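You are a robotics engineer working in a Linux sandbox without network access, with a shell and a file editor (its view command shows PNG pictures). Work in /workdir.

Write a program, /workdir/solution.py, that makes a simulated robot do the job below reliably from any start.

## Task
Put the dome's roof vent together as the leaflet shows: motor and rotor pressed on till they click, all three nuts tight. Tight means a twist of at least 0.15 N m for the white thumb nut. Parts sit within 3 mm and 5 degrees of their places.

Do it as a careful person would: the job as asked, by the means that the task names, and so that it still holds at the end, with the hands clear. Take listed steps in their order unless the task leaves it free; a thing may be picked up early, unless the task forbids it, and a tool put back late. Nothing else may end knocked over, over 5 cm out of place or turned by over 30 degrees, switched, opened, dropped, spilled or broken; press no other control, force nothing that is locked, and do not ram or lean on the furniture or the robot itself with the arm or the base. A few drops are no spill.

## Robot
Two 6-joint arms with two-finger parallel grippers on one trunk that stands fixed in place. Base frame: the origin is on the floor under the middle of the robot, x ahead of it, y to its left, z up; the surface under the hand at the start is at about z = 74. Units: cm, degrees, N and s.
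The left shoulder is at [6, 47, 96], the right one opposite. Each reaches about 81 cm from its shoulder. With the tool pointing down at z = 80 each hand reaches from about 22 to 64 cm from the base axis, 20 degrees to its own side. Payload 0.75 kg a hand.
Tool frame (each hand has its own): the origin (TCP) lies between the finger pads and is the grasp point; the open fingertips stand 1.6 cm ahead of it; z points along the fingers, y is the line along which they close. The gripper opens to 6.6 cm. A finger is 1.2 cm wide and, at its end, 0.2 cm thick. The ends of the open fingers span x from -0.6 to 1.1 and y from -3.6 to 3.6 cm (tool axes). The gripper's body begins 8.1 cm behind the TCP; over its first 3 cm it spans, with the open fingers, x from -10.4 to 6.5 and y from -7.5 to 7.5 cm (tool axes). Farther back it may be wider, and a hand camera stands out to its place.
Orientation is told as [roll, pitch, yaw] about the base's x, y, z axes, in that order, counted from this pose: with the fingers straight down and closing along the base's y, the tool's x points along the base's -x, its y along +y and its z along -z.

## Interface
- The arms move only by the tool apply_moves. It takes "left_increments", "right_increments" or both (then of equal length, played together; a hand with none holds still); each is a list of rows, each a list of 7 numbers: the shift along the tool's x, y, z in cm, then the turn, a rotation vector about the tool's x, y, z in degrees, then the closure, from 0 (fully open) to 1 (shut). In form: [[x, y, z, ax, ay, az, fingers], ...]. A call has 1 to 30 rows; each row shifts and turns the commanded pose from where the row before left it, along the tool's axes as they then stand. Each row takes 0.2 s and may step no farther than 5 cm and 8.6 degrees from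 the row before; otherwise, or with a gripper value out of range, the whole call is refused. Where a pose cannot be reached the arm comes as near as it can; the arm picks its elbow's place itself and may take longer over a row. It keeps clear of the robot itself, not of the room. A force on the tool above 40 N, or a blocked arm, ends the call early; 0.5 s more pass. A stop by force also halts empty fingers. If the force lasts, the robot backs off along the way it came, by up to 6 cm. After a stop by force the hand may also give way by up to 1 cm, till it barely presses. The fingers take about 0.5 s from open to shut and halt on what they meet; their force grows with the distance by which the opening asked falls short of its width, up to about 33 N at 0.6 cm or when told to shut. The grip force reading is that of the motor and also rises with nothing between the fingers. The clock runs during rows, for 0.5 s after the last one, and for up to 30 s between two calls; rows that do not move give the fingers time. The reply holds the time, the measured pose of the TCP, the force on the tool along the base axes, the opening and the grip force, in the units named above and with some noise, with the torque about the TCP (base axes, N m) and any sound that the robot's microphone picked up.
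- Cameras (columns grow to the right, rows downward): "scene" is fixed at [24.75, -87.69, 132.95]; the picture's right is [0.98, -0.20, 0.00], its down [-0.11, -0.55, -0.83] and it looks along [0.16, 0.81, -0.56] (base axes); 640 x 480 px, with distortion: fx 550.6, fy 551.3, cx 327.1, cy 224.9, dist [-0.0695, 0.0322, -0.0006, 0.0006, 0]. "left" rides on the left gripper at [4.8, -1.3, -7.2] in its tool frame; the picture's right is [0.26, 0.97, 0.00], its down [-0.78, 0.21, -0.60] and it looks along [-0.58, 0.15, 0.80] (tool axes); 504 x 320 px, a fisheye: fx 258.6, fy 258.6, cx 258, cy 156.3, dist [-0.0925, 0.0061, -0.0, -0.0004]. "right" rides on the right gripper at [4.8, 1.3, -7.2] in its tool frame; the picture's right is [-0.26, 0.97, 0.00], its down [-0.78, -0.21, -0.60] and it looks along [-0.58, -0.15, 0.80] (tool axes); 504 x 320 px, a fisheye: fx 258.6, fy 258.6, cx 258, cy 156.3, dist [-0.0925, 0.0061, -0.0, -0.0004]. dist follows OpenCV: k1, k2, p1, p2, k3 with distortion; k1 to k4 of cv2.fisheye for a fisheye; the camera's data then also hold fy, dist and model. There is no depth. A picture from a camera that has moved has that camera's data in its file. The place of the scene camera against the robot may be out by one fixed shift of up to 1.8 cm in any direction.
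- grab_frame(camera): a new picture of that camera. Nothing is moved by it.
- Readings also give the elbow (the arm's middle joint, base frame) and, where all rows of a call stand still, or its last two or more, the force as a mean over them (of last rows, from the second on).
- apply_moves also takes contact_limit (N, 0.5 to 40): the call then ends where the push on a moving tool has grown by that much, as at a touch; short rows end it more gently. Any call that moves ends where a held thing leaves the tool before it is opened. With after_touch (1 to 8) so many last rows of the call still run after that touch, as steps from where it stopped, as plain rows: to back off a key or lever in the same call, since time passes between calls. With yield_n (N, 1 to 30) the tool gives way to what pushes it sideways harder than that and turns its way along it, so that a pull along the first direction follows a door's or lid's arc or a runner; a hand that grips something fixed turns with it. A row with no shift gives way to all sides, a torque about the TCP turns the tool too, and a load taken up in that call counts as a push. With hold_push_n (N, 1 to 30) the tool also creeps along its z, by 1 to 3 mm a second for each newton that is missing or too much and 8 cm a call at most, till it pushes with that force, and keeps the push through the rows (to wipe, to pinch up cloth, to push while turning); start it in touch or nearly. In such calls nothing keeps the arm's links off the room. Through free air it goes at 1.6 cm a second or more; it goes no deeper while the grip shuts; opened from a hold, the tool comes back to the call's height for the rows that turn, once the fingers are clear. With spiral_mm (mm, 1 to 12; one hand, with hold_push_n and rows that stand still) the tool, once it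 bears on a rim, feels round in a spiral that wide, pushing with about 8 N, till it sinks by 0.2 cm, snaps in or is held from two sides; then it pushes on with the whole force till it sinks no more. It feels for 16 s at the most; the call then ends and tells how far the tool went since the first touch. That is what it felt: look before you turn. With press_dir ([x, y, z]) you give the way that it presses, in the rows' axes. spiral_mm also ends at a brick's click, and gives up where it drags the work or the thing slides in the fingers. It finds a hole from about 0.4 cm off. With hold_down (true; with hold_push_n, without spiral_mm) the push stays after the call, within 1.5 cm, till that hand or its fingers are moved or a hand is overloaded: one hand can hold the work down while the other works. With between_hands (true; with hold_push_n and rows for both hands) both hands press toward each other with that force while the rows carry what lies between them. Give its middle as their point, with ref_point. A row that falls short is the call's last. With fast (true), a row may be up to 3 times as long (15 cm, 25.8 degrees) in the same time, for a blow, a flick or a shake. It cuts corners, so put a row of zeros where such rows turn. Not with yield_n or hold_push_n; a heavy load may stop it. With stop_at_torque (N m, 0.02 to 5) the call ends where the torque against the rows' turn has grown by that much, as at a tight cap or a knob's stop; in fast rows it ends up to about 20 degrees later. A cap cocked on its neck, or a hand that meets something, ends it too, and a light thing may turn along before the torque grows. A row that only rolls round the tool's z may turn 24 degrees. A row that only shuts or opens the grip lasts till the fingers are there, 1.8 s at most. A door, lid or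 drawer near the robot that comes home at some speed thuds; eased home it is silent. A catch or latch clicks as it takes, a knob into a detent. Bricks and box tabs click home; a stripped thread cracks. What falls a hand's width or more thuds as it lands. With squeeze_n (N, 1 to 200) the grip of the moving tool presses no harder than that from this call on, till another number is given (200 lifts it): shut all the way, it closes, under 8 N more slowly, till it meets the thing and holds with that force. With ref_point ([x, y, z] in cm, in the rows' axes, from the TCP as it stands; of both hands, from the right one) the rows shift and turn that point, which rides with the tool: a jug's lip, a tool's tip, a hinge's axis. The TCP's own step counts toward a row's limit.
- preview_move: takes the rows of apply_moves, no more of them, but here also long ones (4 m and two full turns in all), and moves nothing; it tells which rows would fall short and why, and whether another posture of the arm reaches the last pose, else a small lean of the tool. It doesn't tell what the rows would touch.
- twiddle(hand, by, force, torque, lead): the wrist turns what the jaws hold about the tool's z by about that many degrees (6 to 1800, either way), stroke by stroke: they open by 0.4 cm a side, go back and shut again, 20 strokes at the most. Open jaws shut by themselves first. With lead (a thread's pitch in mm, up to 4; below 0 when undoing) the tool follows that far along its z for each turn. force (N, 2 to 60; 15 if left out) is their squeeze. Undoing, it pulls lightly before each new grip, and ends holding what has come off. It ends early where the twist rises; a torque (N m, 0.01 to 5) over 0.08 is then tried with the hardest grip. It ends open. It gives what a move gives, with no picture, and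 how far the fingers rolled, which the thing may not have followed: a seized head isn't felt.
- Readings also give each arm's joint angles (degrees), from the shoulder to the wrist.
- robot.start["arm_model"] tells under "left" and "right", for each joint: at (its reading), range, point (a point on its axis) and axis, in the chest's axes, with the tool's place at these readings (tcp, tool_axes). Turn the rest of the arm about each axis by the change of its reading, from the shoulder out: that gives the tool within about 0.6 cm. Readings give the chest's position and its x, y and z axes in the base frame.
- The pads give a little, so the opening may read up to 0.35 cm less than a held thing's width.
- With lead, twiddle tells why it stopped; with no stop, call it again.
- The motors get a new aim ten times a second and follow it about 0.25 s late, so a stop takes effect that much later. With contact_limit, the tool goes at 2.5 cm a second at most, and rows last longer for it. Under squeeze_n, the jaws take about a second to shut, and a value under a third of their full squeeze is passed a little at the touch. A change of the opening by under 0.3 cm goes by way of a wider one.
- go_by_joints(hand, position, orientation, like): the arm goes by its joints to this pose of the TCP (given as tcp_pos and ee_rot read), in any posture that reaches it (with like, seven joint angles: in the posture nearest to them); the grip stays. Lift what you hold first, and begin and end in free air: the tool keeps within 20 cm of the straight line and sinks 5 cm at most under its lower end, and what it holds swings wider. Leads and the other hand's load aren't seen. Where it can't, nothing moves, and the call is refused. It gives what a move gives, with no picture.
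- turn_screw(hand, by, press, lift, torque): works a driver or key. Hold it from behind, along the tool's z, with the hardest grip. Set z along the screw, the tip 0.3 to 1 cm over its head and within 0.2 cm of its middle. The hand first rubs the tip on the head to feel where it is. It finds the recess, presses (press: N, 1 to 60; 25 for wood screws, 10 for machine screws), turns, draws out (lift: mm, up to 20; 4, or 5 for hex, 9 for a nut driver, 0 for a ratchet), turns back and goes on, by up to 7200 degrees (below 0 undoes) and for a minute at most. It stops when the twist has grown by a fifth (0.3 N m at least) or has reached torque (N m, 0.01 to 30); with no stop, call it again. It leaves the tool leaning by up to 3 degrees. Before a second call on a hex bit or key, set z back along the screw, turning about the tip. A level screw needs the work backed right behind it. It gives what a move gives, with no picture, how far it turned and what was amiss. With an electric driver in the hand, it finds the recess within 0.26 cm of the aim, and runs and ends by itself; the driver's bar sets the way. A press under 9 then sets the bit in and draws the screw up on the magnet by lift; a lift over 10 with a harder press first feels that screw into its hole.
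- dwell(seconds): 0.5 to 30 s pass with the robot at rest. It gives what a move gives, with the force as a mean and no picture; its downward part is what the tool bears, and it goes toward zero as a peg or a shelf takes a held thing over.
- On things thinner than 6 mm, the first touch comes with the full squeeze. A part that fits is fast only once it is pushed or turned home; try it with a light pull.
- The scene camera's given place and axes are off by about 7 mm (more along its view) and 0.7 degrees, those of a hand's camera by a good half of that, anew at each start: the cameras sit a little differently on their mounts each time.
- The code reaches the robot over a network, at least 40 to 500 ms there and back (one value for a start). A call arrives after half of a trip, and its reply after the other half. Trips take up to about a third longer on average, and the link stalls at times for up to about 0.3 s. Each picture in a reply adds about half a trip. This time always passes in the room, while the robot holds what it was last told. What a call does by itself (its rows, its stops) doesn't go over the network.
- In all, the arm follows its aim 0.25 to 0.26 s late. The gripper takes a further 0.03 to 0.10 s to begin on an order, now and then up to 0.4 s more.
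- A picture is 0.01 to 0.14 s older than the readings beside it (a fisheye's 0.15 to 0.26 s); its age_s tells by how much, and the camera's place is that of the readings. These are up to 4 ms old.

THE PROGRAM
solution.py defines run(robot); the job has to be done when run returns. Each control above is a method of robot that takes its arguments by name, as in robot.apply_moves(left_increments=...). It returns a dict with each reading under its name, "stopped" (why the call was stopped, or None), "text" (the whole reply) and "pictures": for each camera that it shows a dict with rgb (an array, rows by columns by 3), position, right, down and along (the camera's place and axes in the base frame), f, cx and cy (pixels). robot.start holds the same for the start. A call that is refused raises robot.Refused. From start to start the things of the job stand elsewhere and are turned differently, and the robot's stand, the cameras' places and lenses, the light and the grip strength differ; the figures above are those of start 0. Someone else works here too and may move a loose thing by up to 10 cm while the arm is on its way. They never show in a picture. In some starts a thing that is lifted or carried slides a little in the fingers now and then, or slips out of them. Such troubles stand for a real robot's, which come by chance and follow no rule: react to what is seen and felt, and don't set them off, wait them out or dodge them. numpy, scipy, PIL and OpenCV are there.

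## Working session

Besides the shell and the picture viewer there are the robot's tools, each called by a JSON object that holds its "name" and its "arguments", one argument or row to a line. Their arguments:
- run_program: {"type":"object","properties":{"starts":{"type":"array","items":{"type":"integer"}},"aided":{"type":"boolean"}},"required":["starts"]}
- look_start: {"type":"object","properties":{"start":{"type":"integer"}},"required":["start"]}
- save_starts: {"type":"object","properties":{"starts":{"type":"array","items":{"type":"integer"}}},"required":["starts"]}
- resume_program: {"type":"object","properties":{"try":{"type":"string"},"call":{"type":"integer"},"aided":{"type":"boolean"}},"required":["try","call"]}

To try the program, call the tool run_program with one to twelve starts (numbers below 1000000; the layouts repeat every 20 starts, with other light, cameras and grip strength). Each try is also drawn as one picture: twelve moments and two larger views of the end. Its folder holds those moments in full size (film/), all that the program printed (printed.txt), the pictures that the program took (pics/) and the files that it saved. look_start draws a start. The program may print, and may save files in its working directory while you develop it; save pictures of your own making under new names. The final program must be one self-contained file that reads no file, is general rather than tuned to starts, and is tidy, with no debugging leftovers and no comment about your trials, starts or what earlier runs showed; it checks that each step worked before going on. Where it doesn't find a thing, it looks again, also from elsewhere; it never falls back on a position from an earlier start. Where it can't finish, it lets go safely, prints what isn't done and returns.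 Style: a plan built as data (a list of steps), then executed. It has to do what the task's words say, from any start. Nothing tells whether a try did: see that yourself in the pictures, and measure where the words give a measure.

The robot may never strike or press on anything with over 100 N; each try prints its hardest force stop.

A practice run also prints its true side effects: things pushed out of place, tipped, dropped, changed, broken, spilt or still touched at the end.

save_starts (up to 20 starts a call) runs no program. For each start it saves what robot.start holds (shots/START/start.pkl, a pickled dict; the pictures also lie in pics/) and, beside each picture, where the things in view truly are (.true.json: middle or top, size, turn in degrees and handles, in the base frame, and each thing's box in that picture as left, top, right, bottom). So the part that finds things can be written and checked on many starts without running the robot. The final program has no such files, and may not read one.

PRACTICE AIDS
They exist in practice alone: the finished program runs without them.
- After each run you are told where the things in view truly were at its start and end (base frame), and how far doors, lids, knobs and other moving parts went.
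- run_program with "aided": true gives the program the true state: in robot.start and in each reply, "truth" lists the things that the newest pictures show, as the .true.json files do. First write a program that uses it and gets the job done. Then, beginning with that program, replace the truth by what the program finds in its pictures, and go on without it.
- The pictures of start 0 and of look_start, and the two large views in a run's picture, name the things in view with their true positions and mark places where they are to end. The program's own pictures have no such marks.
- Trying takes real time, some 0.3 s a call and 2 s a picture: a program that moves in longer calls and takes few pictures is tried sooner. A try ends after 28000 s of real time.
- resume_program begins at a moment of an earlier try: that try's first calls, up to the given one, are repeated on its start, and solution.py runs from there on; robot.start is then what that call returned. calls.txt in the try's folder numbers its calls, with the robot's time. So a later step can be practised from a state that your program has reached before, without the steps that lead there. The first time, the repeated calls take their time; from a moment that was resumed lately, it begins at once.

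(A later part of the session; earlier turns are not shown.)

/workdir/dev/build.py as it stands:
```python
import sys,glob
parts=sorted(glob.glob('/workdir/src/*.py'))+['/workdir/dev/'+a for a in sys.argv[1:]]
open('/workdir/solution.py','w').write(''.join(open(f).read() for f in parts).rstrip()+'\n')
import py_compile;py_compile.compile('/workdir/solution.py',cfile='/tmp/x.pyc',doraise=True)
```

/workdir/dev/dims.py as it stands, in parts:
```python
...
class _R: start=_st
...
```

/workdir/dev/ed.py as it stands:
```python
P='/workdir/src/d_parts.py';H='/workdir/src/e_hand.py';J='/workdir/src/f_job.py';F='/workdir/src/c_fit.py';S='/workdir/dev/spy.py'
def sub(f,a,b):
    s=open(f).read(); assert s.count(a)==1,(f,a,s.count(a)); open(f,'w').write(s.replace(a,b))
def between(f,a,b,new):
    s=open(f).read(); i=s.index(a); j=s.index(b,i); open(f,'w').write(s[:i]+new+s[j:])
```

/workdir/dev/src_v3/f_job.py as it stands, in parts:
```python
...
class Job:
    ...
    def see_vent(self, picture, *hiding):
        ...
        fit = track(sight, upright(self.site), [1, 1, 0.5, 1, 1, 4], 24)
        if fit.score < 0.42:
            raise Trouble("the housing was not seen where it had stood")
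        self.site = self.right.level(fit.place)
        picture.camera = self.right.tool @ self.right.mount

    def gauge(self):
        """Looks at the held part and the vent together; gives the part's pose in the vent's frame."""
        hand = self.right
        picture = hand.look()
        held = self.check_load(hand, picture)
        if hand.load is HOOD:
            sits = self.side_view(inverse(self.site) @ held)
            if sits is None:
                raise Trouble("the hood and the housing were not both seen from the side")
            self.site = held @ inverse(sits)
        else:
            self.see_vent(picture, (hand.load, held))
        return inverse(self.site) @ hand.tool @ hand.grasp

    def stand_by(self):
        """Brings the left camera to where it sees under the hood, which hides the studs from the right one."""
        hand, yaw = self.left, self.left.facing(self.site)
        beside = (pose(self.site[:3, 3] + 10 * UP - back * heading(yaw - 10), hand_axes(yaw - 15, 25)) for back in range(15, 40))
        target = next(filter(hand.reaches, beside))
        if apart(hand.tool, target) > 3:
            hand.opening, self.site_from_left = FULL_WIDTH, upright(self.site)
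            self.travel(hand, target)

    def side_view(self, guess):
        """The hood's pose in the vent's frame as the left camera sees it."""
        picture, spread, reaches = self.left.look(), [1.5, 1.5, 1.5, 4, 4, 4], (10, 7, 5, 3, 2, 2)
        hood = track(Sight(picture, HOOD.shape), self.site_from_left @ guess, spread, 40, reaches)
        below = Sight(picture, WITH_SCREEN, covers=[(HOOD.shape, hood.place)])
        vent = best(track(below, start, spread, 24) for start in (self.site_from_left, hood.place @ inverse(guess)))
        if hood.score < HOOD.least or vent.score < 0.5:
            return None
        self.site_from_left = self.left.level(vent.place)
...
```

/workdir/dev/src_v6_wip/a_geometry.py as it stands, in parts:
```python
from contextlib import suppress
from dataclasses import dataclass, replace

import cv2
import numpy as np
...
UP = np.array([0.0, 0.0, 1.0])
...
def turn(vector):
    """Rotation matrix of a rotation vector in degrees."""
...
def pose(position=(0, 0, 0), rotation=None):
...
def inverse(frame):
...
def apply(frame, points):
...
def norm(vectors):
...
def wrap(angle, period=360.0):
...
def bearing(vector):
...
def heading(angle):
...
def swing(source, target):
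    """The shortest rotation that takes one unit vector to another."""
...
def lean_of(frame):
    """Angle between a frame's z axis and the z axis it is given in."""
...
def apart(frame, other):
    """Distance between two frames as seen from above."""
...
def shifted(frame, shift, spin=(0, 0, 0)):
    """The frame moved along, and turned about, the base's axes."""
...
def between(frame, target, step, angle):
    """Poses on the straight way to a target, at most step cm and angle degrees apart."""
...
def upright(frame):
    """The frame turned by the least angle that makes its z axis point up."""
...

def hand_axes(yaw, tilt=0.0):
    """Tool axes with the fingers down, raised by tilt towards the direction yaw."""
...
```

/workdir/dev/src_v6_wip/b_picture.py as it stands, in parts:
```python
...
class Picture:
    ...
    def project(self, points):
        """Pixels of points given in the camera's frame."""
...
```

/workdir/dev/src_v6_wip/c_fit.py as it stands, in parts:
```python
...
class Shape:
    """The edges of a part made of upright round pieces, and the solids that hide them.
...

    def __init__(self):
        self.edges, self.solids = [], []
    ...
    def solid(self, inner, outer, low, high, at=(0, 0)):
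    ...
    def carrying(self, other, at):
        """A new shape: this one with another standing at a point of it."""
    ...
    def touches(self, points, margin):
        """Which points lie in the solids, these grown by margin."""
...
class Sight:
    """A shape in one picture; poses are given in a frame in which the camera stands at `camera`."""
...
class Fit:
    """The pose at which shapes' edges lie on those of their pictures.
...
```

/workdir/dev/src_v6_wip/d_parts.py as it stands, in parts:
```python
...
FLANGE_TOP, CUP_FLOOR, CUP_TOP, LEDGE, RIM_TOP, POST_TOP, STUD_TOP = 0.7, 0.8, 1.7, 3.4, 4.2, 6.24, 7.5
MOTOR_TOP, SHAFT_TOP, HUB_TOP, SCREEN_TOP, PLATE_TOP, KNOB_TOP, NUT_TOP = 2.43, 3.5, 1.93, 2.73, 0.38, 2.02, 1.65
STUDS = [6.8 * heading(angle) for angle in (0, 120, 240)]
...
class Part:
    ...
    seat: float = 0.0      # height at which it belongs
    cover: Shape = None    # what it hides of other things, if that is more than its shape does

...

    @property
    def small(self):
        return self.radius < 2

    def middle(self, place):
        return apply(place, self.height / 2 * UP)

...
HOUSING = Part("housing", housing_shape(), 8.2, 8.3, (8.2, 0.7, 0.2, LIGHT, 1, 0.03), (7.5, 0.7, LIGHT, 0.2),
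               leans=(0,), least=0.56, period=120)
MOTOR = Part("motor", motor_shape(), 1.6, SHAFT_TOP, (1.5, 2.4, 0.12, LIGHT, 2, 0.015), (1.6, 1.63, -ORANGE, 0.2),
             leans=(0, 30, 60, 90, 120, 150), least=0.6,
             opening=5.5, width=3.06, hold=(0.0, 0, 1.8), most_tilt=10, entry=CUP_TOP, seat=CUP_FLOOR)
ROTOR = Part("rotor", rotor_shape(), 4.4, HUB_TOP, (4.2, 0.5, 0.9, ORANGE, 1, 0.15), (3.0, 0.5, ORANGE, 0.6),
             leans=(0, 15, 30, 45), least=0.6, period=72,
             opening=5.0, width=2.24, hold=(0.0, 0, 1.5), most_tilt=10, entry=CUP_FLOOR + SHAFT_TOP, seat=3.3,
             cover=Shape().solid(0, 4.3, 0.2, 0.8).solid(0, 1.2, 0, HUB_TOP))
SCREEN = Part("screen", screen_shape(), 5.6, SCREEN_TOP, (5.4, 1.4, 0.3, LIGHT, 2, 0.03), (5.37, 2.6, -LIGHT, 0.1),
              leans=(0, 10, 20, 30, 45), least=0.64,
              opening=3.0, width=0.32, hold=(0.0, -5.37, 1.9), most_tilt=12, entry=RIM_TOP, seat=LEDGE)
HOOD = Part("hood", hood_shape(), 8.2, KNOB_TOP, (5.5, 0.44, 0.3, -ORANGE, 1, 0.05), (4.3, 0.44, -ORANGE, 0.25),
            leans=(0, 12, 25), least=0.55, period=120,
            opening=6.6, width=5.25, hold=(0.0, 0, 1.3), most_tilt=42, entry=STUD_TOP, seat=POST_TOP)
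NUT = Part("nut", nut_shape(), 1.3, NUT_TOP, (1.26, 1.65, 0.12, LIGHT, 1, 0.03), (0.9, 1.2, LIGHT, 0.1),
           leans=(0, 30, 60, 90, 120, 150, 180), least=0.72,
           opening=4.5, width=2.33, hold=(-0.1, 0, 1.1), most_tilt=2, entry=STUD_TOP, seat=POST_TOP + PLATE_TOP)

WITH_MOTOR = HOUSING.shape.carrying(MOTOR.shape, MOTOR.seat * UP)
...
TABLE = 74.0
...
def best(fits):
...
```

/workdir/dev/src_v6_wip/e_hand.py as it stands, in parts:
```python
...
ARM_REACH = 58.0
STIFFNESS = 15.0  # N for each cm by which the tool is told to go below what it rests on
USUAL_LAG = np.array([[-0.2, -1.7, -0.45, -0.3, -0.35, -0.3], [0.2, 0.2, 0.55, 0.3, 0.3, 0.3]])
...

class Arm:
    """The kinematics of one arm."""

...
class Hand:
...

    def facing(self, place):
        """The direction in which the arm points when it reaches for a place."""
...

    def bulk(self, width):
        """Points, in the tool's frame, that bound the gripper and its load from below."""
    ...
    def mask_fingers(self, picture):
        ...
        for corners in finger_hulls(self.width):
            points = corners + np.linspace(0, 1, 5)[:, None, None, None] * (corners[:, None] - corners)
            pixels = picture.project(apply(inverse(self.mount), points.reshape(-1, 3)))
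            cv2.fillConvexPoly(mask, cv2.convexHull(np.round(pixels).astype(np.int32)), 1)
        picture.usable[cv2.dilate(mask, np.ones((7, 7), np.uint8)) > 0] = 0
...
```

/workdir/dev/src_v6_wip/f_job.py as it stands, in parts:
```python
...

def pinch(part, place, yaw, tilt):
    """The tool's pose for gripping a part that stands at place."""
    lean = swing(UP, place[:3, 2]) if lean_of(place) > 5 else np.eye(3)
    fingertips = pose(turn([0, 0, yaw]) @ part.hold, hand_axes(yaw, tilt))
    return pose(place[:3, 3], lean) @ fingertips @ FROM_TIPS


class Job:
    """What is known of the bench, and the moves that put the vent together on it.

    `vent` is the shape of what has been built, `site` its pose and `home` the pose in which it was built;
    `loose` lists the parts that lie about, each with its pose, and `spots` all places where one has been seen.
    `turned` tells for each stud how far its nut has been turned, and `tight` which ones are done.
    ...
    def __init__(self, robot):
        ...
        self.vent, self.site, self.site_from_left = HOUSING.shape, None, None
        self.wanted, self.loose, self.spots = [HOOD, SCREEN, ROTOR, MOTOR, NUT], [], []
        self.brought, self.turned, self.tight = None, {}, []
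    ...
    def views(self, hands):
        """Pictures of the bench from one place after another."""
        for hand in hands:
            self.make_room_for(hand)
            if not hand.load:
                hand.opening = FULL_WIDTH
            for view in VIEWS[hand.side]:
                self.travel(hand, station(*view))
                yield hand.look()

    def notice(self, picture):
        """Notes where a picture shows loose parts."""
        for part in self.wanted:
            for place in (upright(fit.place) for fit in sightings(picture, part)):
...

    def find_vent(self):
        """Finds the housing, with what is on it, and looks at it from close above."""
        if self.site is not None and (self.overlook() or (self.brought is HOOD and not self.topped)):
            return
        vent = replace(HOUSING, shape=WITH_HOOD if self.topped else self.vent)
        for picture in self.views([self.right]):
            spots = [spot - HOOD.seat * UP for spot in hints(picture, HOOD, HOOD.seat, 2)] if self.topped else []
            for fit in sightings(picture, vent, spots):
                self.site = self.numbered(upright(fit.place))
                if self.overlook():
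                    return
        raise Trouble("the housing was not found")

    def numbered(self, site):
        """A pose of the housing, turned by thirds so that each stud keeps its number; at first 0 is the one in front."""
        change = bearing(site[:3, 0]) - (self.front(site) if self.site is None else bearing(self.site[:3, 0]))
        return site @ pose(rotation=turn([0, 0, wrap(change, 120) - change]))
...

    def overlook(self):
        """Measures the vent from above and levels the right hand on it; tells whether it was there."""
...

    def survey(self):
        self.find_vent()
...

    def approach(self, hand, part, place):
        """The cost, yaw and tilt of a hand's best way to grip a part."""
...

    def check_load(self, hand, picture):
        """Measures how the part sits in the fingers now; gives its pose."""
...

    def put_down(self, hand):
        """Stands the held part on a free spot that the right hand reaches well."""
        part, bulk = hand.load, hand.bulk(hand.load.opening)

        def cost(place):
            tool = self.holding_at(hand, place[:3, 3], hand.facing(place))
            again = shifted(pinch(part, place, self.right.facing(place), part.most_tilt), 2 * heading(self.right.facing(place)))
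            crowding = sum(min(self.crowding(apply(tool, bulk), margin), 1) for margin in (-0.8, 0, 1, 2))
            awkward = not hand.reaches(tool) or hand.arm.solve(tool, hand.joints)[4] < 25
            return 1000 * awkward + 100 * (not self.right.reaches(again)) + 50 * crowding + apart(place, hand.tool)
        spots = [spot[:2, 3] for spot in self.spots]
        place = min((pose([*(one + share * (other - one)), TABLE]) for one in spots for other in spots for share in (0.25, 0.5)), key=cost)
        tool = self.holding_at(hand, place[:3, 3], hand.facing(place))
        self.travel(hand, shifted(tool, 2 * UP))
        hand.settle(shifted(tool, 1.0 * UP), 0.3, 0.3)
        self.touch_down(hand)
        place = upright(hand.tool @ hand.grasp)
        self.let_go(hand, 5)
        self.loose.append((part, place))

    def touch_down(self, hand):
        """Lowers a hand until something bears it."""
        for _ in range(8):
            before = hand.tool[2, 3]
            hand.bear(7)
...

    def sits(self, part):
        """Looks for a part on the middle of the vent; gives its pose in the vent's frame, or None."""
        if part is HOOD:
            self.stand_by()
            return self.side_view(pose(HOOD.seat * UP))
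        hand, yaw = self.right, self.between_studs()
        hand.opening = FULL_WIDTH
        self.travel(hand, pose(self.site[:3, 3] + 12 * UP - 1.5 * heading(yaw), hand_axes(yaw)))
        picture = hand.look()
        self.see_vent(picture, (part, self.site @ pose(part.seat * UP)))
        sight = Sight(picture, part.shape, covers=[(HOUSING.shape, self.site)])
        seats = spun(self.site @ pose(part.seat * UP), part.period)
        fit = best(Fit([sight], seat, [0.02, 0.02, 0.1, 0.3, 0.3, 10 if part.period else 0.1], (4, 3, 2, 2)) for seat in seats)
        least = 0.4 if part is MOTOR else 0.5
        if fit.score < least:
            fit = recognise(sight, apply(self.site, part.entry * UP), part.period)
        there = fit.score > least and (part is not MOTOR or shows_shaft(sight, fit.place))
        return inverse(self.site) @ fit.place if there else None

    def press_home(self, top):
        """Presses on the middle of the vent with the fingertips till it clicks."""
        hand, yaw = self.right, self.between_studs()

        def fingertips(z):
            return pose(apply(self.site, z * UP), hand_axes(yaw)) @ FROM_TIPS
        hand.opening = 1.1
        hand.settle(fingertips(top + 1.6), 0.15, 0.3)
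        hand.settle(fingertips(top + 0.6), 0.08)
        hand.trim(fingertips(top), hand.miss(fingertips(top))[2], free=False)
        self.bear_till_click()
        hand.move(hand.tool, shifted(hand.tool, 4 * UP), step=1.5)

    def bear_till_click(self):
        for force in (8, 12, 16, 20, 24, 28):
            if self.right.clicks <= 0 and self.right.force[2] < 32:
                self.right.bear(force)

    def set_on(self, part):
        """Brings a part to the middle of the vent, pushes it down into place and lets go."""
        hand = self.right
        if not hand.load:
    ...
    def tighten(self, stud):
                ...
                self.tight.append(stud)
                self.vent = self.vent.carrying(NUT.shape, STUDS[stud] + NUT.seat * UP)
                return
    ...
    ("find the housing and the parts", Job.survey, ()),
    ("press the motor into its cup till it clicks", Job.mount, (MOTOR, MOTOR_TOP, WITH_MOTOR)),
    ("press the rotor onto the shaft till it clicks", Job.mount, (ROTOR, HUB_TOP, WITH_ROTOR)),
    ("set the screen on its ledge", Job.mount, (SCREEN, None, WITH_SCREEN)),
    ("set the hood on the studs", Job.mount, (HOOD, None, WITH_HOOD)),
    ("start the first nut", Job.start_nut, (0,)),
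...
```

```bash
cd /workdir/dev && cat > /tmp/e1.py <<'E'
import sys; sys.path.insert(0,'/workdir/dev')
from ed import *
G='/workdir/src/a_geometry.py'
sub(G,"from dataclasses import dataclass, replace\n","from dataclasses import dataclass, replace\nfrom itertools import islice\n")
sub(G,'''def hand_axes(yaw, tilt=0.0):''','''def steadied(frame):
    """The frame set upright if it leans by no more than a measuring error."""
    return upright(frame) if lean_of(frame) < 5 else frame


def hand_axes(yaw, tilt=0.0):''')
# hand
sub(H,'''class Arm:
    """The kin''','''def filled(corners, count):
    """Points along all lines between some corners."""
    return (corners + np.linspace(0, 1, count)[:, None, None, None] * (corners[:, None] - corners)).reshape(-1, 3)


class Arm:
    """The kin''')
sub(H,'''            points = corners + np.linspace(0, 1, 5)[:, None, None, None] * (corners[:, None] - corners)
            pixels = picture.project(apply(inverse(self.mount), points.reshape(-1, 3)))
''','''            pixels = picture.project(apply(inverse(self.mount), filled(corners, 5)))
''')
sub(H,'''    def bulk(self, width):''','''    def manages(self, tool):
        """Whether the arm gets to a pose with its wrist well bent and clear of its stops."""
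        if not self.reaches(tool):
            return False
        forearm, wrist, roll = self.arm.solve(tool, self.arm.rest)[3:]
        return abs(forearm) < 80 and 20 < wrist < 118 and abs(roll) < 130

    def bulk(self, width):''')
sub(H,'''    def facing(self, place):''','''    @property
    def tilt(self):
        """By how much the fingers are raised when their load stands upright."""
        return bearing(-self.grasp[[2, 0], 2])

    def facing(self, place):''')
sub(H,'''STIFFNESS = 15.0''','''TILTS = (-35, 50)  # between which the gripper's body stays above its fingertips
STIFFNESS = 15.0''')
# parts
sub(P,'''    cover: Shape = None ''','''    snaps: bool = False    # whether it clicks into its seat
    ledges: tuple = (0,)   # the heights at which it may come to rest if it falls on the vent
    cover: Shape = None ''')
sub(P,"entry=CUP_TOP, seat=CUP_FLOOR)","entry=CUP_TOP, seat=CUP_FLOOR,\n             snaps=True, ledges=(0, 1.2))")
sub(P,"             cover=Shape().solid(0, 4.3","             snaps=True, ledges=(0, 2, 4.3), cover=Shape().solid(0, 4.3")
sub(P,"entry=RIM_TOP, seat=LEDGE)","entry=RIM_TOP, seat=LEDGE, ledges=(0, 2, 4.3))")
sub(P,"entry=STUD_TOP, seat=POST_TOP)","entry=STUD_TOP, seat=POST_TOP, ledges=(1.5, 4, 7.5))")
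sub(P,"entry=STUD_TOP, seat=POST_TOP + PLATE_TOP)","entry=STUD_TOP, seat=POST_TOP + PLATE_TOP, ledges=(0, 6.6))")
# job
between(J,"def pinch(","class Job",'''def pinch(part, place, yaw, tilt):
    """The tool's pose for gripping a part that lies at place; yaw and tilt count as if the part stood upright."""
    middle = pose(turn([0, 0, yaw]) @ part.hold, hand_axes(yaw, tilt))
    return pose(place[:3, 3], swing(UP, place[:3, 2])) @ middle @ pose(0.5 * (abs(tilt) < 90) * UP) @ FROM_TIPS


def drawn_back(tool, distance):
    return tool @ pose(-distance * UP)


''')
between(J,"    `loose` lists","    def __init__",'''    `loose` lists the parts that lie about, each with its pose, `spots` all places where one has been seen
    and `tried` those where the hand went for a fallen one. `brought` is the kind of part that is being fitted.
    `turned` tells for each stud how far its nut has been turned, and `tight` which ones are done.
    """

''')
sub(J,"self.wanted, self.loose, self.spots = [HOOD, SCREEN, ROTOR, MOTOR, NUT], [], []","self.wanted, self.loose, self.spots, self.tried = [HOOD, SCREEN, ROTOR, MOTOR, NUT], [], [], []")
between(J,"        for hand in hands:\n","    def notice",'''        for hand in hands:
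            for view in VIEWS[hand.side]:
                yield self.look_from(hand, station(*view))

    def look_from(self, hand, tool):
        self.make_room_for(hand)
        hand.opening = FULL_WIDTH
        self.travel(hand, tool)
        return hand.look()

''')
between(J,"    def find_vent","    def numbered",'''    def find_vent(self):
        """Finds the housing, with what is on it, and looks at it from close above, unless a large part hides it."""
        before, vent = self.site, replace(HOUSING, shape=WITH_HOOD if self.topped else self.vent)
        if before is not None and self.overlook():
            return
        for picture in self.views([self.right]):
            spots = [spot - HOOD.seat * UP for spot in hints(picture, HOOD, HOOD.seat, 2)] if self.topped else []
            for fit in sightings(picture, vent, spots):
                self.site = self.numbered(upright(fit.place))
                if self.overlook():
                    return
                self.site = before
        if self.brought not in (SCREEN, HOOD):
            raise Trouble("the housing was not found")

''')
between(J,"    def overlook","    def survey",'''    def above_vent(self):
        yaw = self.right.facing(self.site)
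        above = (pose(self.site[:3, 3] + 16 * UP - back * heading(yaw), hand_axes(yaw)) for back in range(4, 30))
        return next(filter(self.right.reaches, above))

    def overlook(self):
        """Measures the vent from above and levels the right hand on it; tells whether it was there."""
        sight = Sight(self.look_from(self.right, self.above_vent()), self.vent)
        fit = self.fit_vent(sight, [2, 2, 1, 3, 3, 4], 40)
        if fit.score > HOUSING.least:
            self.site = self.right.level(Fit([sight], fit.place, [2, 2, 1, 3, 3, 4]).place)
        return fit.score > HOUSING.least

    def sight_of(self, part, picture):
        return Sight(picture, part.shape, covers=[(self.vent, self.site)])

    def by_vent(self, part, place):
        return apart(place, self.site) < HOUSING.radius + part.radius + 1.5

    def seek(self, part):
        """Places at which a part of this kind may lie, the surest first; looks round as more are asked for."""
        def known():
            while places := [place for kind, place in self.loose if kind is part]:
                yield min(places, key=lambda place: norm(place[:3, 3] - self.right.arm.shoulder))

        def tries(place):
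            return sum(apart(place, other) < 1.5 for other in self.tried)
        strays, sights = [], []
        if part is not NUT:
            yield from known()
        if self.brought is part:
            sight = self.sight_of(part, self.look_from(self.right, self.above_vent()))
            strays = [place for place in leads([sight], part, part.ledges) if self.by_vent(part, place)
                      and all(apart(place, self.nut_place(stud)) > 1.5 for stud in self.tight)]
            yield from (place for place in strays if not tries(place))
        yield from known()
        for picture in self.views([self.right, self.left]):
            sights.append(self.sight_of(part, picture))
            self.notice(picture)
            yield from known()
        yield from sorted(strays + leads(sights, part, [0])[:4], key=tries)

''')
between(J,"    def approach","    def check_load",'''    def grazing(self, tool, width):
        """How badly the open fingers would touch the vent as they go in to a pose: 0 not at all, 1 for certain."""
        fingers = np.concatenate([filled(corners, 7) for corners in finger_hulls(width)])
        points = np.concatenate([apply(inverse(self.site) @ drawn_back(tool, back), fingers) for back in (0, 2.5, 5)])
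        points = points[(norm(points[:, :2]) < HOUSING.radius + 1) & (points[:, 2] < HOUSING.height + 1)]
        return np.mean([self.vent.touches(points, margin).any() for margin in (0.0, 0.15, 0.3, 0.5)]) ** 2

    def approach(self, hand, part, place):
        """The cost and the tool's pose of a hand's best way to grip a part."""
        bulk, facing, ways = hand.bulk(part.opening), hand.facing(place), [(np.inf, None)]
        for yaw in facing + np.arange(0, 360, 15):
            for tilt in sorted(range(-150, 151, 2), key=abs):
                tool = pinch(part, place, yaw, tilt)
                aside = abs(wrap(bearing(tool[:3, 1]) - 90 - facing))
                clearance = apply(tool, GRIPPER_BODY)[:, 2].min() - (tool @ inverse(FROM_TIPS))[2, 3]
                if aside < 100 and clearance > 1.6 and hand.manages(tool):
                    crowding = sum(min(self.crowding(apply(tool, bulk), margin, place), 1) for margin in (-0.8, 0, 0.6))
                    grazing = self.grazing(tool, part.opening)
                    ways.append((abs(tilt) + 0.05 * aside + 100 * abs(tool[2, 1]) + 10 * crowding + 80 * grazing, tool))
                    if not grazing:
                        break
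        return min(ways, key=lambda way: way[0])

    def fetch(self, part):
        """Gets a part into the right hand; one that lies too far off, or on its side, is first stood up nearer."""
        places = self.seek(part)
        for _ in range(16):
            place = next(places, None)
            hand = place is not None and self.take(part, place)
            if hand is self.right and abs(hand.tilt) < part.most_tilt + 3:
                self.brought = part
                return
            if hand:
                places = chain([self.put_down(hand)], self.seek(part))
        raise Trouble(f"no {part.name} was found")

    def take(self, part, place):
        """Grips a part that was seen at a place; gives the hand that holds it, or None if it was not to be had."""
        standing = pose(part.middle(place) - part.height / 2 * UP)
        ways = [(*self.approach(self.right, part, standing), self.right)]
        if ways[0][1] is None or lean_of(ways[0][1]) < 179 - part.most_tilt:
            ways.append((*self.approach(self.left, part, standing), self.left))
        _, tool, hand = min(ways, key=lambda way: way[0])
        self.forget(part, place)
        if tool is None:
            return None
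        above = shifted(tool, turn([0, 0, bearing(tool[:3, 1]) - 90]) @ [-2, -part.hold[1], 6])
        above = shifted(above, self.crowding(apply(above, hand.bulk(FULL_WIDTH)), 1.0) * UP)
        place = self.inspect(hand, self.look_from(hand, above), part, place)
        tool = None if place is None else self.approach(hand, part, steadied(place))[1]
        if tool is None:
            return None
        self.close_in(hand, part, place, inverse(steadied(place)) @ tool)
        return hand

    def inspect(self, hand, picture, part, place):
        """The pose in which a close picture shows a part that was seen at a place, or None."""
        fits = [fit for fit in sightings(picture, part, near=[place[:3, 3]]) if apart(fit.place, place) < 3]
        if self.by_vent(part, place) and hand is self.right:
            with suppress(Trouble):
                self.see_vent(picture, (part, place))
        if self.by_vent(part, place) or lean_of(place) > 5:
            self.tried.append(place)
            sight = self.sight_of(part, picture)
            fit = rummage(sight, part, part.middle(place))
            if plausible(sight, part, fit) and all(fit.score > other.score + 0.03 for other in fits):
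                return fit.place
        if not fits:
            self.notice(picture)
        return fits[0].place if fits else None

    def close_in(self, hand, part, place, grip):
        """Brings the tool, by sight, to the pose grip in the frame of a part, and shuts the fingers on it."""
        spread = part.spread(0.6, 0.5 if lean_of(place) < 5 else 4)
        hand.opening = part.opening
        self.travel(hand, drawn_back(steadied(place) @ grip, 5 if self.by_vent(part, place) else 2.2))
        for back, within in ((2.2, 0.25), (0, 0.1), (0, 0.1)):
            hand.settle(drawn_back(steadied(place) @ grip, back), within, 1.5 * within)
            fit = track(self.sight_of(part, hand.look()), place, spread, 16, tries=5)
            if fit.score < 0.8 * part.least or apart(fit.place, place) > 1:
                raise Trouble(f"the {part.name} was lost from sight as the hand came down")
            place = fit.place
            miss = hand.miss(steadied(place) @ grip)
            if norm(miss[:2]) < 0.2 and abs(miss[2]) < 0.25:
                break
        hand.grip(0)
        if abs(hand.width - part.width) > min(0.35, 0.6 * part.width):
            raise Trouble(f"the fingers did not close on the {part.name}")
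        hand.load, hand.grasp = part, inverse(hand.tool) @ place
        self.check_load(hand, hand.look())
        if self.topped and self.by_vent(part, place):
            hand.move(drawn_back(hand.tool, 4), step=1)

''')
between(J,"    def put_down","    def touch_down",'''    def put_down(self, hand):
        """Stands the held part, as upright as the hand can, on a free spot that the right hand reaches well; gives its pose."""
        part, bulk = hand.load, hand.bulk(hand.load.opening)
        lean = hand.tilt - np.clip(hand.tilt, *TILTS)

        def way(place, aside):
            tool = self.holding_at(hand, np.zeros(3), hand.facing(place) + aside)
            tool = pose(place[:3, 3] + part.radius * abs(np.sin(np.radians(lean))) * UP, turn(lean * tool[:3, 1])) @ tool
            again = shifted(pinch(part, place, self.right.facing(place), part.most_tilt), 2 * heading(self.right.facing(place)))
            crowding = sum(min(self.crowding(apply(tool, bulk), margin), 1) for margin in (-0.8, 0, 1, 2))
            return 100 * (not self.right.reaches(again)) + 50 * crowding + 0.3 * abs(aside) + apart(place, hand.tool), tool
        spots = [spot[:2, 3] for spot in self.spots]
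        places = [pose([*(one + share * (other - one)), TABLE]) for one in spots for other in spots for share in (0.25, 0.5)]
        ways = sorted((way(place, aside) for place in places for aside in (0, -40, 40, -80, 80)), key=lambda way: way[0])
        tool = next((tool for _, tool in ways if hand.manages(tool)), ways[0][1])
        self.travel(hand, shifted(tool, 2 * UP))
        hand.settle(shifted(tool, 1.0 * UP), 0.3, 0.3)
        self.touch_down(hand)
        place = hand.tool @ hand.grasp
        self.let_go(hand, 5)
        self.loose.append((part, place if abs(lean) > 35 else upright(place)))
        return self.loose[-1][1]

''')
sub(G,"import islice","import chain")
between(J,"    def sits(","    # nuts",'''    def sits(self, part):
        """Looks for a part on the middle of the vent; gives its pose in the vent's frame, or None."""
        if part is HOOD:
            self.stand_by()
            return self.side_view(pose(HOOD.seat * UP))
        yaw = self.between_studs()
        picture = self.look_from(self.right, pose(self.site[:3, 3] + 12 * UP - 1.5 * heading(yaw), hand_axes(yaw)))
        self.see_vent(picture, (part, self.site @ pose(part.seat * UP)))
        sight = Sight(picture, part.shape, covers=[(HOUSING.shape, self.site)])
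        seats = spun(self.site @ pose(part.seat * UP), part.period)
        fit = best(Fit([sight], seat, [0.02, 0.02, 0.1, 0.3, 0.3, 10 if part.period else 0.1], (4, 3, 2, 2)) for seat in seats)
        least = 0.4 if part is MOTOR else 0.5
        if fit.score < least:
            fit = recognise(sight, apply(self.site, part.entry * UP), part.period)
        there = fit.score > least and (part is not MOTOR or shows_shaft(sight, fit.place))
        return inverse(self.site) @ fit.place if there else None

    def is_on(self, part):
        """Whether a part is seen in its seat and has clicked if it should; one that is only near it counts as loose."""
        sits = self.sits(part)
        if sits is None:
            return False
        seated = norm(sits[:2, 3]) < 0.3 and lean_of(sits) < 4 and abs(sits[2, 3] - part.seat) < 0.35
        if seated and (self.right.clicks > 0 or not part.snaps):
            return True
        self.loose.append((part, self.site @ sits))
        return False

    def comes_along(self):
        """Pulls lightly on the held part; tells whether the housing rose with it."""
        hand, part = self.right, self.right.load
        hand.bear(0)
        hand.move(shifted(hand.tool, 1.8 * UP), step=0.3, free=False)
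        picture = hand.look()
        held = self.check_load(hand, picture)
        sight = Sight(picture, self.vent, covers=[(part.cover, held)])
        hanging = pose(apply(held, -part.seat * UP), self.site[:3, :3])
        fit = best(track(sight, place, [1, 1, 1, 3, 3, 4], 24, tries=3) for place in (self.site, hanging))
        hand.caught = (inverse(fit.place) @ held)[2, 3] < part.seat + 0.4
        return hand.caught

    def push_home(self):
        """Sets the held part down in its seat and lets go; one that snaps in is pressed till it clicks or stands a pull."""
        hand, part = self.right, self.right.load
        self.touch_down(hand)
        for force in (8, 12, 16, 16):
            if part.snaps and hand.clicks <= 0:
                hand.bear(force)
        if part.snaps and hand.clicks <= 0:
            if not self.comes_along():
                raise Trouble(f"the {part.name} did not click")
            hand.clicks = 1
            self.touch_down(hand)
        self.let_go(hand, 5)

    def set_on(self, part):
        """Brings a part to the middle of the vent, if it is not there yet, and pushes it into place."""
        hand = self.right
        self.draw_nearer()
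        self.fetch(part)
        hand.caught = norm((inverse(self.site) @ hand.tool @ hand.grasp)[:3, 3] - part.seat * UP) < 0.3
        hand.clicks, yaw = 0, hand.facing(self.site) + 25 if part is HOOD else self.between_studs()
        if not hand.caught:
            self.travel(hand, self.over(np.zeros(3), STUD_TOP + 2, yaw))
            if part is HOOD:
                self.stand_by()
            self.insert(np.zeros(3), yaw, 0.25 if part is MOTOR else 0.6)
        self.push_home()

    def mount(self, part, built):
        """Puts a part on the middle of the vent, unless an earlier attempt has left it there."""
        if not (self.brought is part and self.is_on(part)):
            self.set_on(part)
            if not self.is_on(part):
                raise Trouble(f"the {part.name} did not stay in its seat")
        self.vent, self.home, self.brought = built, self.site, None
        self.wanted.remove(part)

''')
sub(J,"(MOTOR, MOTOR_TOP, WITH_MOTOR)","(MOTOR, WITH_MOTOR)");sub(J,"(ROTOR, HUB_TOP, WITH_ROTOR)","(ROTOR, WITH_ROTOR)")
sub(J,"(SCREEN, None, WITH_SCREEN)","(SCREEN, WITH_SCREEN)");sub(J,"(HOOD, None, WITH_HOOD)","(HOOD, WITH_HOOD)")
sub(J,"                self.vent = self.vent.carrying(NUT.shape, STUDS[stud] + NUT.seat * UP)","                self.vent, self.brought = self.vent.carrying(NUT.shape, STUDS[stud] + NUT.seat * UP), None")
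E
python3 /tmp/e1.py && python3 build.py && cat dims.py | head -60; cat t17.py; cat t38.py; cat mk2.py
```

```text
from common import *
def draw(sight,place,s=3,box=None,img=None,gamma=1):
    im=cv2.resize((255*(sight.picture.rgb[:,:,::-1]/255)**gamma).astype(np.uint8),None,fx=s,fy=s,interpolation=cv2.INTER_CUBIC) if img is None else img
    tr=sight.trace(place);o,w=sight.match(tr,3)
    for p,oo,ww in zip(tr.pixels,o,w):
        cv2.circle(im,tuple(np.round(((p+.5)*s-.5)*16).astype(int)),16,(0,255,0) if abs(oo)<1 and ww>.2 else (0,0,255),-1,cv2.LINE_AA,4)
    if box and len(tr.pixels):
        c=((tr.pixels.min(0)+tr.pixels.max(0))/2*s);im=cv2.getRectSubPix(im,(int(box[0]*s),int(box[1]*s)),tuple(np.round(c)+.5))
    return im
def bundle(make,d,free,pics,places,spread,iters=(4,3,2,2,2,2),covers=None,sig=0.3,exp=None):
    """dims + poses"""
    d0=dict(d);exp=exp or list(places)
    for reach in iters:
        n=len(free);N=np.eye(n)/sig**2;b=-np.array([d[k]-d0[k] for k in free])/sig**2;keep=[]
        shapes=[make({**d,k:d[k]+.01}) for k in free];sh=make(d);sc=[]
        for i,P in enumerate(pics):
            S=Sight(P,sh,covers=covers[i] if covers else ())
            f=Fit([S],places[i],spread,(reach,),expected=exp[i]);places[i]=f.place;sc.append(f.score)
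            J,o,w,_=f.measure([S],reach);tr=S.trace(f.place);eye=inverse(tr.to_camera)[:3,3]
            D=np.array([np.sum((P.project(apply(tr.to_camera,s2.outline(eye)[0][tr.index]))-tr.pixels)*tr.left,1)/.01 for s2 in shapes]).T
            w=w/(1+(o/(.5*reach))**2)**2
            A=J.T@(J*w[:,None])+np.diag(1/np.array(spread,float)**2);B=J.T@(D*w[:,None])
            dr=inverse(exp[i])@f.place;dr=np.r_[dr[:3,3],turn_of(dr)]
            N+=D.T@(D*w[:,None])-B.T@np.linalg.solve(A,B);b+=D.T@(w*o)-B.T@np.linalg.solve(A,J.T@(w*o)-dr/np.array(spread,float)**2)
        x=np.linalg.solve(N,b)
        for k,v in zip(free,x): d[k]+=v
    print({k:(round(float(d[k]),3),round(float(e),3)) for k,e in zip(free,np.sqrt(np.diag(np.linalg.inv(N))))},np.round(sc,2))
    return d
def darkmask(P):
    m=(cv2.GaussianBlur(P.rgb.max(2),(0,0),1.5)<48).astype(np.uint8)
    n,l=cv2.connectedComponents(m);m=np.isin(l,[k for k in np.unique(l[-1]) if k])
    P.usable[cv2.dilate(m.astype(np.uint8),np.ones((9,9)))>0]=0
    return P

_st=pickle.load(open('/workdir/shots/0/start.pkl','rb'))
class _R: start=_st
_H={s:Hand(_R,s,[]) for s in ('left','right')}
def pic(r,mask=True):
    d=dict(_st['pictures'][r['side']]);d['rgb']=r['rgb'];P=Picture(d);P.camera=r['camera'].copy()
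    if 'lens' in r: P.focal,P.middle,P.dist=r['lens']
    h=_H[r['side']];h.mount=r['mount'];h.width=r['width']
    if mask: h.mask_fingers(P)
    P.log=r;P.tool=r['camera']@inverse(r['mount']);return P
def log(run):
    L=pickle.load(open(sorted(glob.glob('/workdir/runs/%s*'%run))[0]+'/log.pkl','rb'))
    for r in L:
        if 'png' in r: r['rgb']=cv2.imdecode(r.pop('png'),1)
    return L
def tpose(t):
    w=t['name'].split()[-1]
    return pose([*t['centre'][:2],(t['foot_top_z'][0]+t['foot_top_z'][1]-t['size'][2])/2 if t['foot_top_z'][0]>74.01 else 74],turn([0,0,t['yaw']+(144 if w=='rotor' else 90)]))
def desc(T): return '%s %s' % (T[:3, 3], turn_of(T))
def pset(k):
    L=pickle.load(open('/tmp/set_%s.pkl'%k,'rb'))
    for r in L: r['rgb']=cv2.imdecode(r.pop('png'),1)
    return L
HANDS=_H
from v import *
import time,multiprocessing as mp
D=pset("survey")
def one(a):
    i,name=a;r=D[i];part=PARTS[name];P=pic(r);c=P.camera[:3,3];S=Sight(P,part.shape);out=[]
    if name=='housing' and 'motor' not in r.get('wanted',['motor']): return out
    T=[t for t in tr(r,name) if 'foot_top_z' in t and t['foot_top_z'][0]<74.3];H=tr(r,'housing')
    F=[f for f in sightings(P,part) if name=='housing' or not H or apart(f.place,tpose(H[0]))>8.2]
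    ang=lambda f,t:norm(unit(f.place[:3,3]-c)-unit(tpose(t)[:3,3]-c))
    for t in T:
        g=tpose(t);vis=len(S.trace(g).points)/max(part.shape.outline(apply(inverse(g),c))[-1].sum(),1)
        m=[f for f in F if ang(f,t)<.13 or apart(f.place,g)<2.5]
        if m: out.append(('ok',round(m[0].score,2),r['tag']))
        elif vis>.9 and norm(c-g[:3,3])<45: out.append(('miss',int(norm(c-g[:3,3])),r['tag']))
    for f in F:
        if not any(ang(f,t)<.13 or apart(f.place,tpose(t))<2.5 for t in T): out.append(('false',round(f.score,2),r['tag'],f.place[:3,3].round().tolist()))
    return out
with mp.Pool(2) as pool:
  for name in sys.argv[1:]:
    t0=time.time();R=sum(pool.map(one,[(i,name) for i in range(len(D))]),[])
    ok=sorted(a[1] for a in R if a[0]=='ok');print(name,len(ok),ok[:5],np.median(ok),round(time.time()-t0))
    for k in('miss','false'): x=[a[1:] for a in R if a[0]==k];print('  ',k,len(x),x[:14])
from v import *
import time
from multiprocessing import Pool
def one(r):
    part=PARTS[r['w']];P=pic(r);t0=time.process_time()
    f=track(Sight(P,built(r)),r['site'],[1,1,.5,1,1,3],24);site=f.place if f.score>.5 else r['site']
    S=Sight(P,part.shape,covers=[(built(r),site)]);c=np.array(r['t']['centre'])
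    lifts=((6.6,) if c[2]>80 else (0,)) if part is NUT else (0,) if part.small else (0,2,4) if c[2]<82 else (7,)
    ps=leads([S],part,lifts)
    s='%s %d d%.0f z%.0f t%d: '%(r['run'][-3:],r['n'],r['dist'],c[2],r['t']['tilt'])
    cs=[np.array(t['centre']) for t in tr(r,r['w'])]
    for p in ps:
        g=Fit([S],p,[.01]*6,(2,));m=part.middle(p)
        s+=('[OK t%.0f %.2f dz%.1f] '%(lean_of(p),g.score,m[2]-c[2]) if norm(m-c)<2.2 else 'o ' if min(norm(m-k) for k in cs)<2.2 else '(X %s t%.0f %.2f) '%(m.round(),lean_of(p),g.score))
    k=3 if part.small else 1.2
    return s+'%.0fs'%(time.process_time()-t0),draw(S,ps[0] if ps else pose(c),k,box=(200/k,200/k))
L=[r for r in pset(sys.argv[1]) if r['w']==sys.argv[2] and r['where'][-1] in ('views','overlook','sits') and r['dist']<36]
L=L[::len(L)//35+1]
cv2.setNumThreads(0)
with Pool(8) as p: R=p.map(one,L,1)
for s,_ in R: print(s)
mont([i for _,i in R],'/workdir/pics/b.png',7,1)
from v import *
import os
out=[]
for run in sorted(sum([glob.glob('/workdir/runs/%s*'%a) for a in sys.argv[2:]],[])):
    run=os.path.basename(run);seen={}
    if not os.path.exists('/workdir/runs/%s/log.pkl'%run): continue
    for r in log(run):
        if r['load'] or not tr(r,'housing'): continue
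        P=None;hc=np.array(tr(r,'housing')[0]['centre'])
        for t in r['truth']:
            w=t['name'].split()[-1]
            if w not in r['wanted'] or 'mosaic' in t['name']: continue
            c=np.array(t['centre']);d=norm((c-hc)[:2])
            if t['tilt']<6 and (t['foot_top_z'][0]<74.2 or d<.4 or (w=='nut' and r['turned'] and abs(d-6.8)<.25)): continue
            P=P or pic(r);q=apply(inverse(P.camera),c);px=P.project(q)
            if not P.shows(px[None]+[[0,0],[8,0],[-8,0],[0,8],[0,-8]]).all() or norm(q)>40: continue
            key=(w,tuple(c.round()),tuple((P.camera[:3,3]/3).round()))
            if key in seen: continue
            seen[key]=1
            s=dict(r);s['png']=cv2.imencode('.png',s.pop('rgb'))[1];s.update(run=run,t=t,w=w,px=px,dist=norm(q),d=d);out.append(s)
pickle.dump(out,open('/tmp/set_%s.pkl'%sys.argv[1],'wb'))
import collections
print(collections.Counter((s['w'],round(s['t']['tilt'],-1),round(s['t']['centre'][2])) for s in out))
```

```bash
cd /workdir/dev && cat > /tmp/e2.py <<'E'
import sys; sys.path.insert(0,'/workdir/dev')
from ed import *
between(J,"        hand.caught = (inverse(fit.place) @ held)","    def mount(",'''        if fit.score < 0.42:
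            raise Trouble("the housing was not seen during the pull")
        return (inverse(fit.place) @ held)[2, 3] < part.seat + 0.4

    def press_home(self):
        """Presses the held part till it clicks; tells whether it is fast, trying with a pull if no click was heard."""
        hand = self.right
        for force in (8, 12, 16, 16):
            if hand.clicks <= 0:
                hand.bear(force)
        if hand.clicks <= 0 and self.comes_along():
            self.touch_down(hand)
            hand.clicks = 1
        return hand.clicks > 0

    def set_on(self, part):
        """Brings a part to the middle of the vent, if it is not there yet, pushes it into place and lets go."""
        hand = self.right
        self.draw_nearer()
        self.fetch(part)
        hand.caught = norm((inverse(self.site) @ hand.tool @ hand.grasp)[:3, 3] - part.seat * UP) < 0.3
        for _ in range(3):
            hand.clicks, yaw = 0, hand.facing(self.site) + 25 if part is HOOD else self.between_studs()
            if not hand.caught:
                self.travel(hand, self.over(np.zeros(3), STUD_TOP + 2, yaw))
                if part is HOOD:
                    self.stand_by()
                self.insert(np.zeros(3), yaw, 0.25 if part is MOTOR else 0.6)
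            self.touch_down(hand)
            if not part.snaps or self.press_home():
                self.let_go(hand, 5)
                return
            hand.caught = False
        raise Trouble(f"the {part.name} did not click")

''')
sub(J,'''        sits = self.sits(part)
        if sits is None:
            return False
''','''        sits = self.sits(part)
        if sits is None:
            return False
        self.forget(part, self.site)
''')
E
python3 /tmp/e2.py && python3 build.py && cat common.py | head -20; cat > t39.py <<'E'
from v import *
import time
_R.Refused=Exception
job=Job(_R);job.site=pose([48.2,-14.2,74],turn([0,0,-120]))
job.loose=[(HOOD,pose([50.7,5.8,74])),(SCREEN,pose([53,-35,74])),(ROTOR,pose([35,-31,74])),(MOTOR,pose([30,-18,74])),(NUT,pose([33,9,74])),(NUT,pose([30,0,74])),(NUT,pose([35,-3,74])),(NUT,pose([29,-9,74])),(ROTOR,pose([26,-38,74])),(NUT,pose([38,14,74]))]
def show(h,part,p):
    t0=time.time();c,t=job.approach(h,part,p)
    if t is None: return print(part.name,h.side,'none %.1fs'%(time.time()-t0))
    h.grasp=inverse(t)@p
    print(part.name,p[:3,3],'lean %.0f'%lean_of(p),h.side,'cost %.1f aside %.0f handlean %.0f tilt %.0f graze %.2f'%(c,wrap(bearing(t[:3,1])-90-h.facing(p)),180-lean_of(t),h.tilt,job.grazing(t,part.opening)),h.arm.solve(t,h.arm.rest).round(),'%.1fs'%(time.time()-t0))
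for part,p in job.loose:
    for h in (job.right,job.left): show(h,part,p)
def lying(part,m,lean,way): return pose(m,turn(lean*heading(way)))@pose(-part.height/2*UP)
job.loose=job.loose[:3]
for way in (0,90,180,270):
    job.vent=HOUSING.shape
    show(job.right,MOTOR,lying(MOTOR,[35,-15,75.6],90,way))
    show(job.right,MOTOR,pose([48.2,-14.2,75.4],turn(22*heading(way))))
    show(job.right,MOTOR,lying(MOTOR,np.array([48.2,-14.2,76.6])+3.1*heading(way),25,way-90))
    job.vent=WITH_HOOD
    show(job.right,NUT,lying(NUT,np.array([48.2,-14.2,74.8])+9.6*heading(way),0,way))
    show(job.right,NUT,lying(NUT,np.array([48.2,-14.2,74.8])+11*heading(way),180,way))
    show(job.right,NUT,lying(NUT,np.array([48.2,-14.2,81.8])+4.5*heading(way),60,way))
E
python3 t39.py
```

```text
import sys,pickle,glob,json
sys.path.insert(0,'/workdir/dev')
from mont import mont
import numpy as np
np.set_printoptions(precision=3,suppress=True,linewidth=170)
exec(compile(''.join(open(f).read() for f in sorted(glob.glob('/workdir/src/*.py'))),'/workdir/dev/all.py','exec'))
open('/workdir/dev/all.py','w').write(''.join(open(f).read() for f in sorted(glob.glob('/workdir/src/*.py'))))Traceback (most recent call last):
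  File "/workdir/dev/t39.py", line 3, in <module>
    _R.Refused=Exception
    ^^
NameError: name '_R' is not defined
```

```bash
cd /workdir/dev && sed -i 's/^import time/import time\nfrom dims import _R/' t39.py && python3 t39.py
```

```text
hood [50.7  5.8 74. ] lean 0 right cost 34.0 aside 0 handlean 34 tilt 34 graze 0.00 [50. 64. 46.  0. 35. -0.] 0.2s
hood [50.7  5.8 74. ] lean 0 left cost 10.0 aside 0 handlean 10 tilt 10 graze 0.00 [43. 61. 48. -0. 62. -0.] 0.2s
screen [ 53. -35.  74.] lean 0 right cost 0.0 aside 0 handlean 0 tilt -0 graze 0.00 [ 8. 42. 83.  0. 55. -6.] 0.1s
screen left none 0.2s
rotor [ 35. -31.  74.] lean 0 right cost 0.0 aside 0 handlean 0 tilt -0 graze 0.00 [ 29.  22. 124.   0.  34.  -0.] 0.1s
rotor left none 0.2s
motor [ 30. -18.  74.] lean 0 right cost 0.0 aside 0 handlean 0 tilt -0 graze 0.00 [ 50.  27. 113.   0.  40.  -0.] 0.1s
motor [ 30. -18.  74.] lean 0 left cost 34.0 aside 0 handlean 34 tilt 34 graze 0.00 [70. 64. 46. -0. 36. -0.] 0.2s
nut [33.  9. 74.] lean 0 right cost 14.0 aside 0 handlean 14 tilt 14 graze 0.00 [64. 60. 49.  0. 57. -0.] 0.2s
nut [33.  9. 74.] lean 0 left cost 0.0 aside 0 handlean 0 tilt -0 graze 0.00 [55. 40. 90. -0. 51. -0.] 0.1s
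nut [30.  0. 74.] lean 0 right cost 0.0 aside 0 handlean 0 tilt -0 graze 0.00 [63. 50. 69.  0. 61. -0.] 0.1s
nut [30.  0. 74.] lean 0 left cost 0.0 aside 0 handlean 0 tilt -0 graze 0.00 [63. 50. 69. -0. 61. -0.] 0.1s
nut [35. -3. 74.] lean 0 right cost 0.0 aside 0 handlean 0 tilt -0 graze 0.00 [57. 50. 69.  0. 61. -0.] 0.1s
nut [35. -3. 74.] lean 0 left cost 2.0 aside 0 handlean 2 tilt 2 graze 0.00 [60. 60. 49. -0. 69. -0.] 0.2s
nut [29. -9. 74.] lean 0 right cost 0.0 aside 0 handlean 0 tilt -0 graze 0.00 [59. 37. 96.  0. 47. -0.] 0.1s
nut [29. -9. 74.] lean 0 left cost 10.0 aside 0 handlean 10 tilt 10 graze 0.00 [68. 60. 50. -0. 60. -0.] 0.2s
rotor [ 26. -38.  74.] lean 0 right cost 0.0 aside 0 handlean 0 tilt -0 graze 0.00 [ 24.  10. 148.   0.  22.  -0.] 0.1s
rotor left none 0.2s
nut [38. 14. 74.] lean 0 right cost 32.0 aside 0 handlean 32 tilt 32 graze 0.00 [62. 65. 45.  0. 38. -0.] 0.2s
nut [38. 14. 74.] lean 0 left cost 0.0 aside 0 handlean 0 tilt -0 graze 0.00 [46. 39. 92. -0. 50. -0.] 0.1s
motor [ 35.   -13.25  75.6 ] lean 90 right cost 67.5 aside 41 handlean 32 tilt -58 graze 0.00 [  37.   29.  121.   74.   23. -122.] 0.5s
motor [ 48.2 -14.2  75.4] lean 22 right cost 23.9 aside 46 handlean 10 tilt -12 graze 0.06 [ 34.  45.  74.  11.  56. -55.] 2.2s
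motor [ 52.04  -14.2    75.014] lean 25 right cost 52.5 aside -31 handlean 23 tilt -2 graze 0.56 [ 41.  44.  81. -24.  40.  52.] 2.1s
nut [ 57.8   -14.2    73.975] lean 0 right cost 122.0 aside 0 handlean 12 tilt 12 graze 1.00 [32. 60. 50.  0. 58. -0.] 1.2s
nut [ 59.2   -14.2    75.625] lean 180 right cost 59.5 aside -30 handlean 18 tilt -162 graze 0.25 [ 35.  59.  50. -12.  57.  38.] 0.9s
nut [ 52.7   -13.486  81.388] lean 60 right cost 103.4 aside 57 handlean 48 tilt -12 graze 1.00 [  20.   43.   82.   61.   52. -114.] 0.7s
motor [ 33.25 -15.    75.6 ] lean 90 right cost 96.4 aside -50 handlean 34 tilt 56 graze 0.00 [37. 51. 75. 23. 81. 26.] 0.2s
motor [ 48.2 -14.2  75.4] lean 22 right cost 18.6 aside -31 handlean 10 tilt 12 graze 0.00 [34. 57. 51.  7. 79. 25.] 1.1s
motor [ 48.2   -10.36   75.014] lean 25 right cost 50.3 aside 45 handlean 25 tilt -0 graze 0.56 [ 33.  45.  79.  30.  46. -72.] 2.3s
nut [48.2   -4.6   73.975] lean 0 right cost 118.0 aside 0 handlean 8 tilt 8 graze 1.00 [45. 60. 50.  0. 62. -0.] 1.4s
nut [48.2   -3.2   75.625] lean 180 right cost 33.8 aside 45 handlean 14 tilt -166 graze 0.00 [ 43.  59.  48.  12.  64. -53.] 0.9s
nut [47.486 -9.7   81.388] lean 60 right cost 150.8 aside -43 handlean 5 tilt 64 graze 1.00 [43. 51. 52. -5. 76. 45.] 0.6s
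motor [ 35.   -16.75  75.6 ] lean 90 right cost 80.2 aside 44 handlean 34 tilt 56 graze 0.00 [ 56.  54.  69. -17.  87. -29.] 0.4s
motor [ 48.2 -14.2  75.4] lean 22 right cost 16.9 aside 46 handlean 12 tilt 10 graze 0.00 [ 42.  57.  53. -10.  78. -38.] 1.2s
motor [ 44.36  -14.2    75.014] lean 25 right cost 68.4 aside 45 handlean 25 tilt 4 graze 0.25 [ 33.  61.  48.  17.  90. -54.] 1.9s
nut [ 38.6   -14.2    73.975] lean 0 right cost 24.2 aside -45 handlean 12 tilt 12 graze 0.00 [ 49.  35. 100. -15.  38.  60.] 2.4s
nut [ 37.2   -14.2    75.625] lean 180 right cost 2.3 aside -45 handlean 0 tilt 180 graze 0.00 [46. 36. 94.  0. 50. 45.] 1.3s
nut [ 43.7   -14.914  81.388] lean 60 right cost 121.3 aside 47 handlean 28 tilt 32 graze 1.00 [ 50.  55.  51. -20.  95. -35.] 0.8s
motor [ 36.75 -15.    75.6 ] lean 90 right cost 56.2 aside -46 handlean 38 tilt -52 graze 0.00 [ 63.  32. 117. -73.  36. 126.] 0.3s
motor [ 48.2 -14.2  75.4] lean 22 right cost 23.6 aside -31 handlean 10 tilt -12 graze 0.06 [ 41.  44.  77. -10.  53.  39.] 2.2s
motor [ 48.2   -18.04   75.014] lean 25 right cost 63.6 aside -30 handlean 25 tilt -0 graze 0.25 [ 42.  61.  48. -18.  89.  41.] 2.3s
nut [ 48.2   -23.8    73.975] lean 0 right cost 17.0 aside 60 handlean 14 tilt 14 graze 0.00 [ 24.  39.  93.  18.  44. -78.] 2.4s
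nut [ 48.2   -25.2    75.625] lean 180 right cost 9.8 aside 60 handlean 0 tilt -180 graze 0.00 [ 28.  39.  87.  -0.  54. -60.] 1.2s
nut [ 48.914 -18.7    81.388] lean 60 right cost 102.7 aside -32 handlean 44 tilt -16 graze 1.00 [ 46.  29. 109. -75.  32. 107.] 0.9s
```

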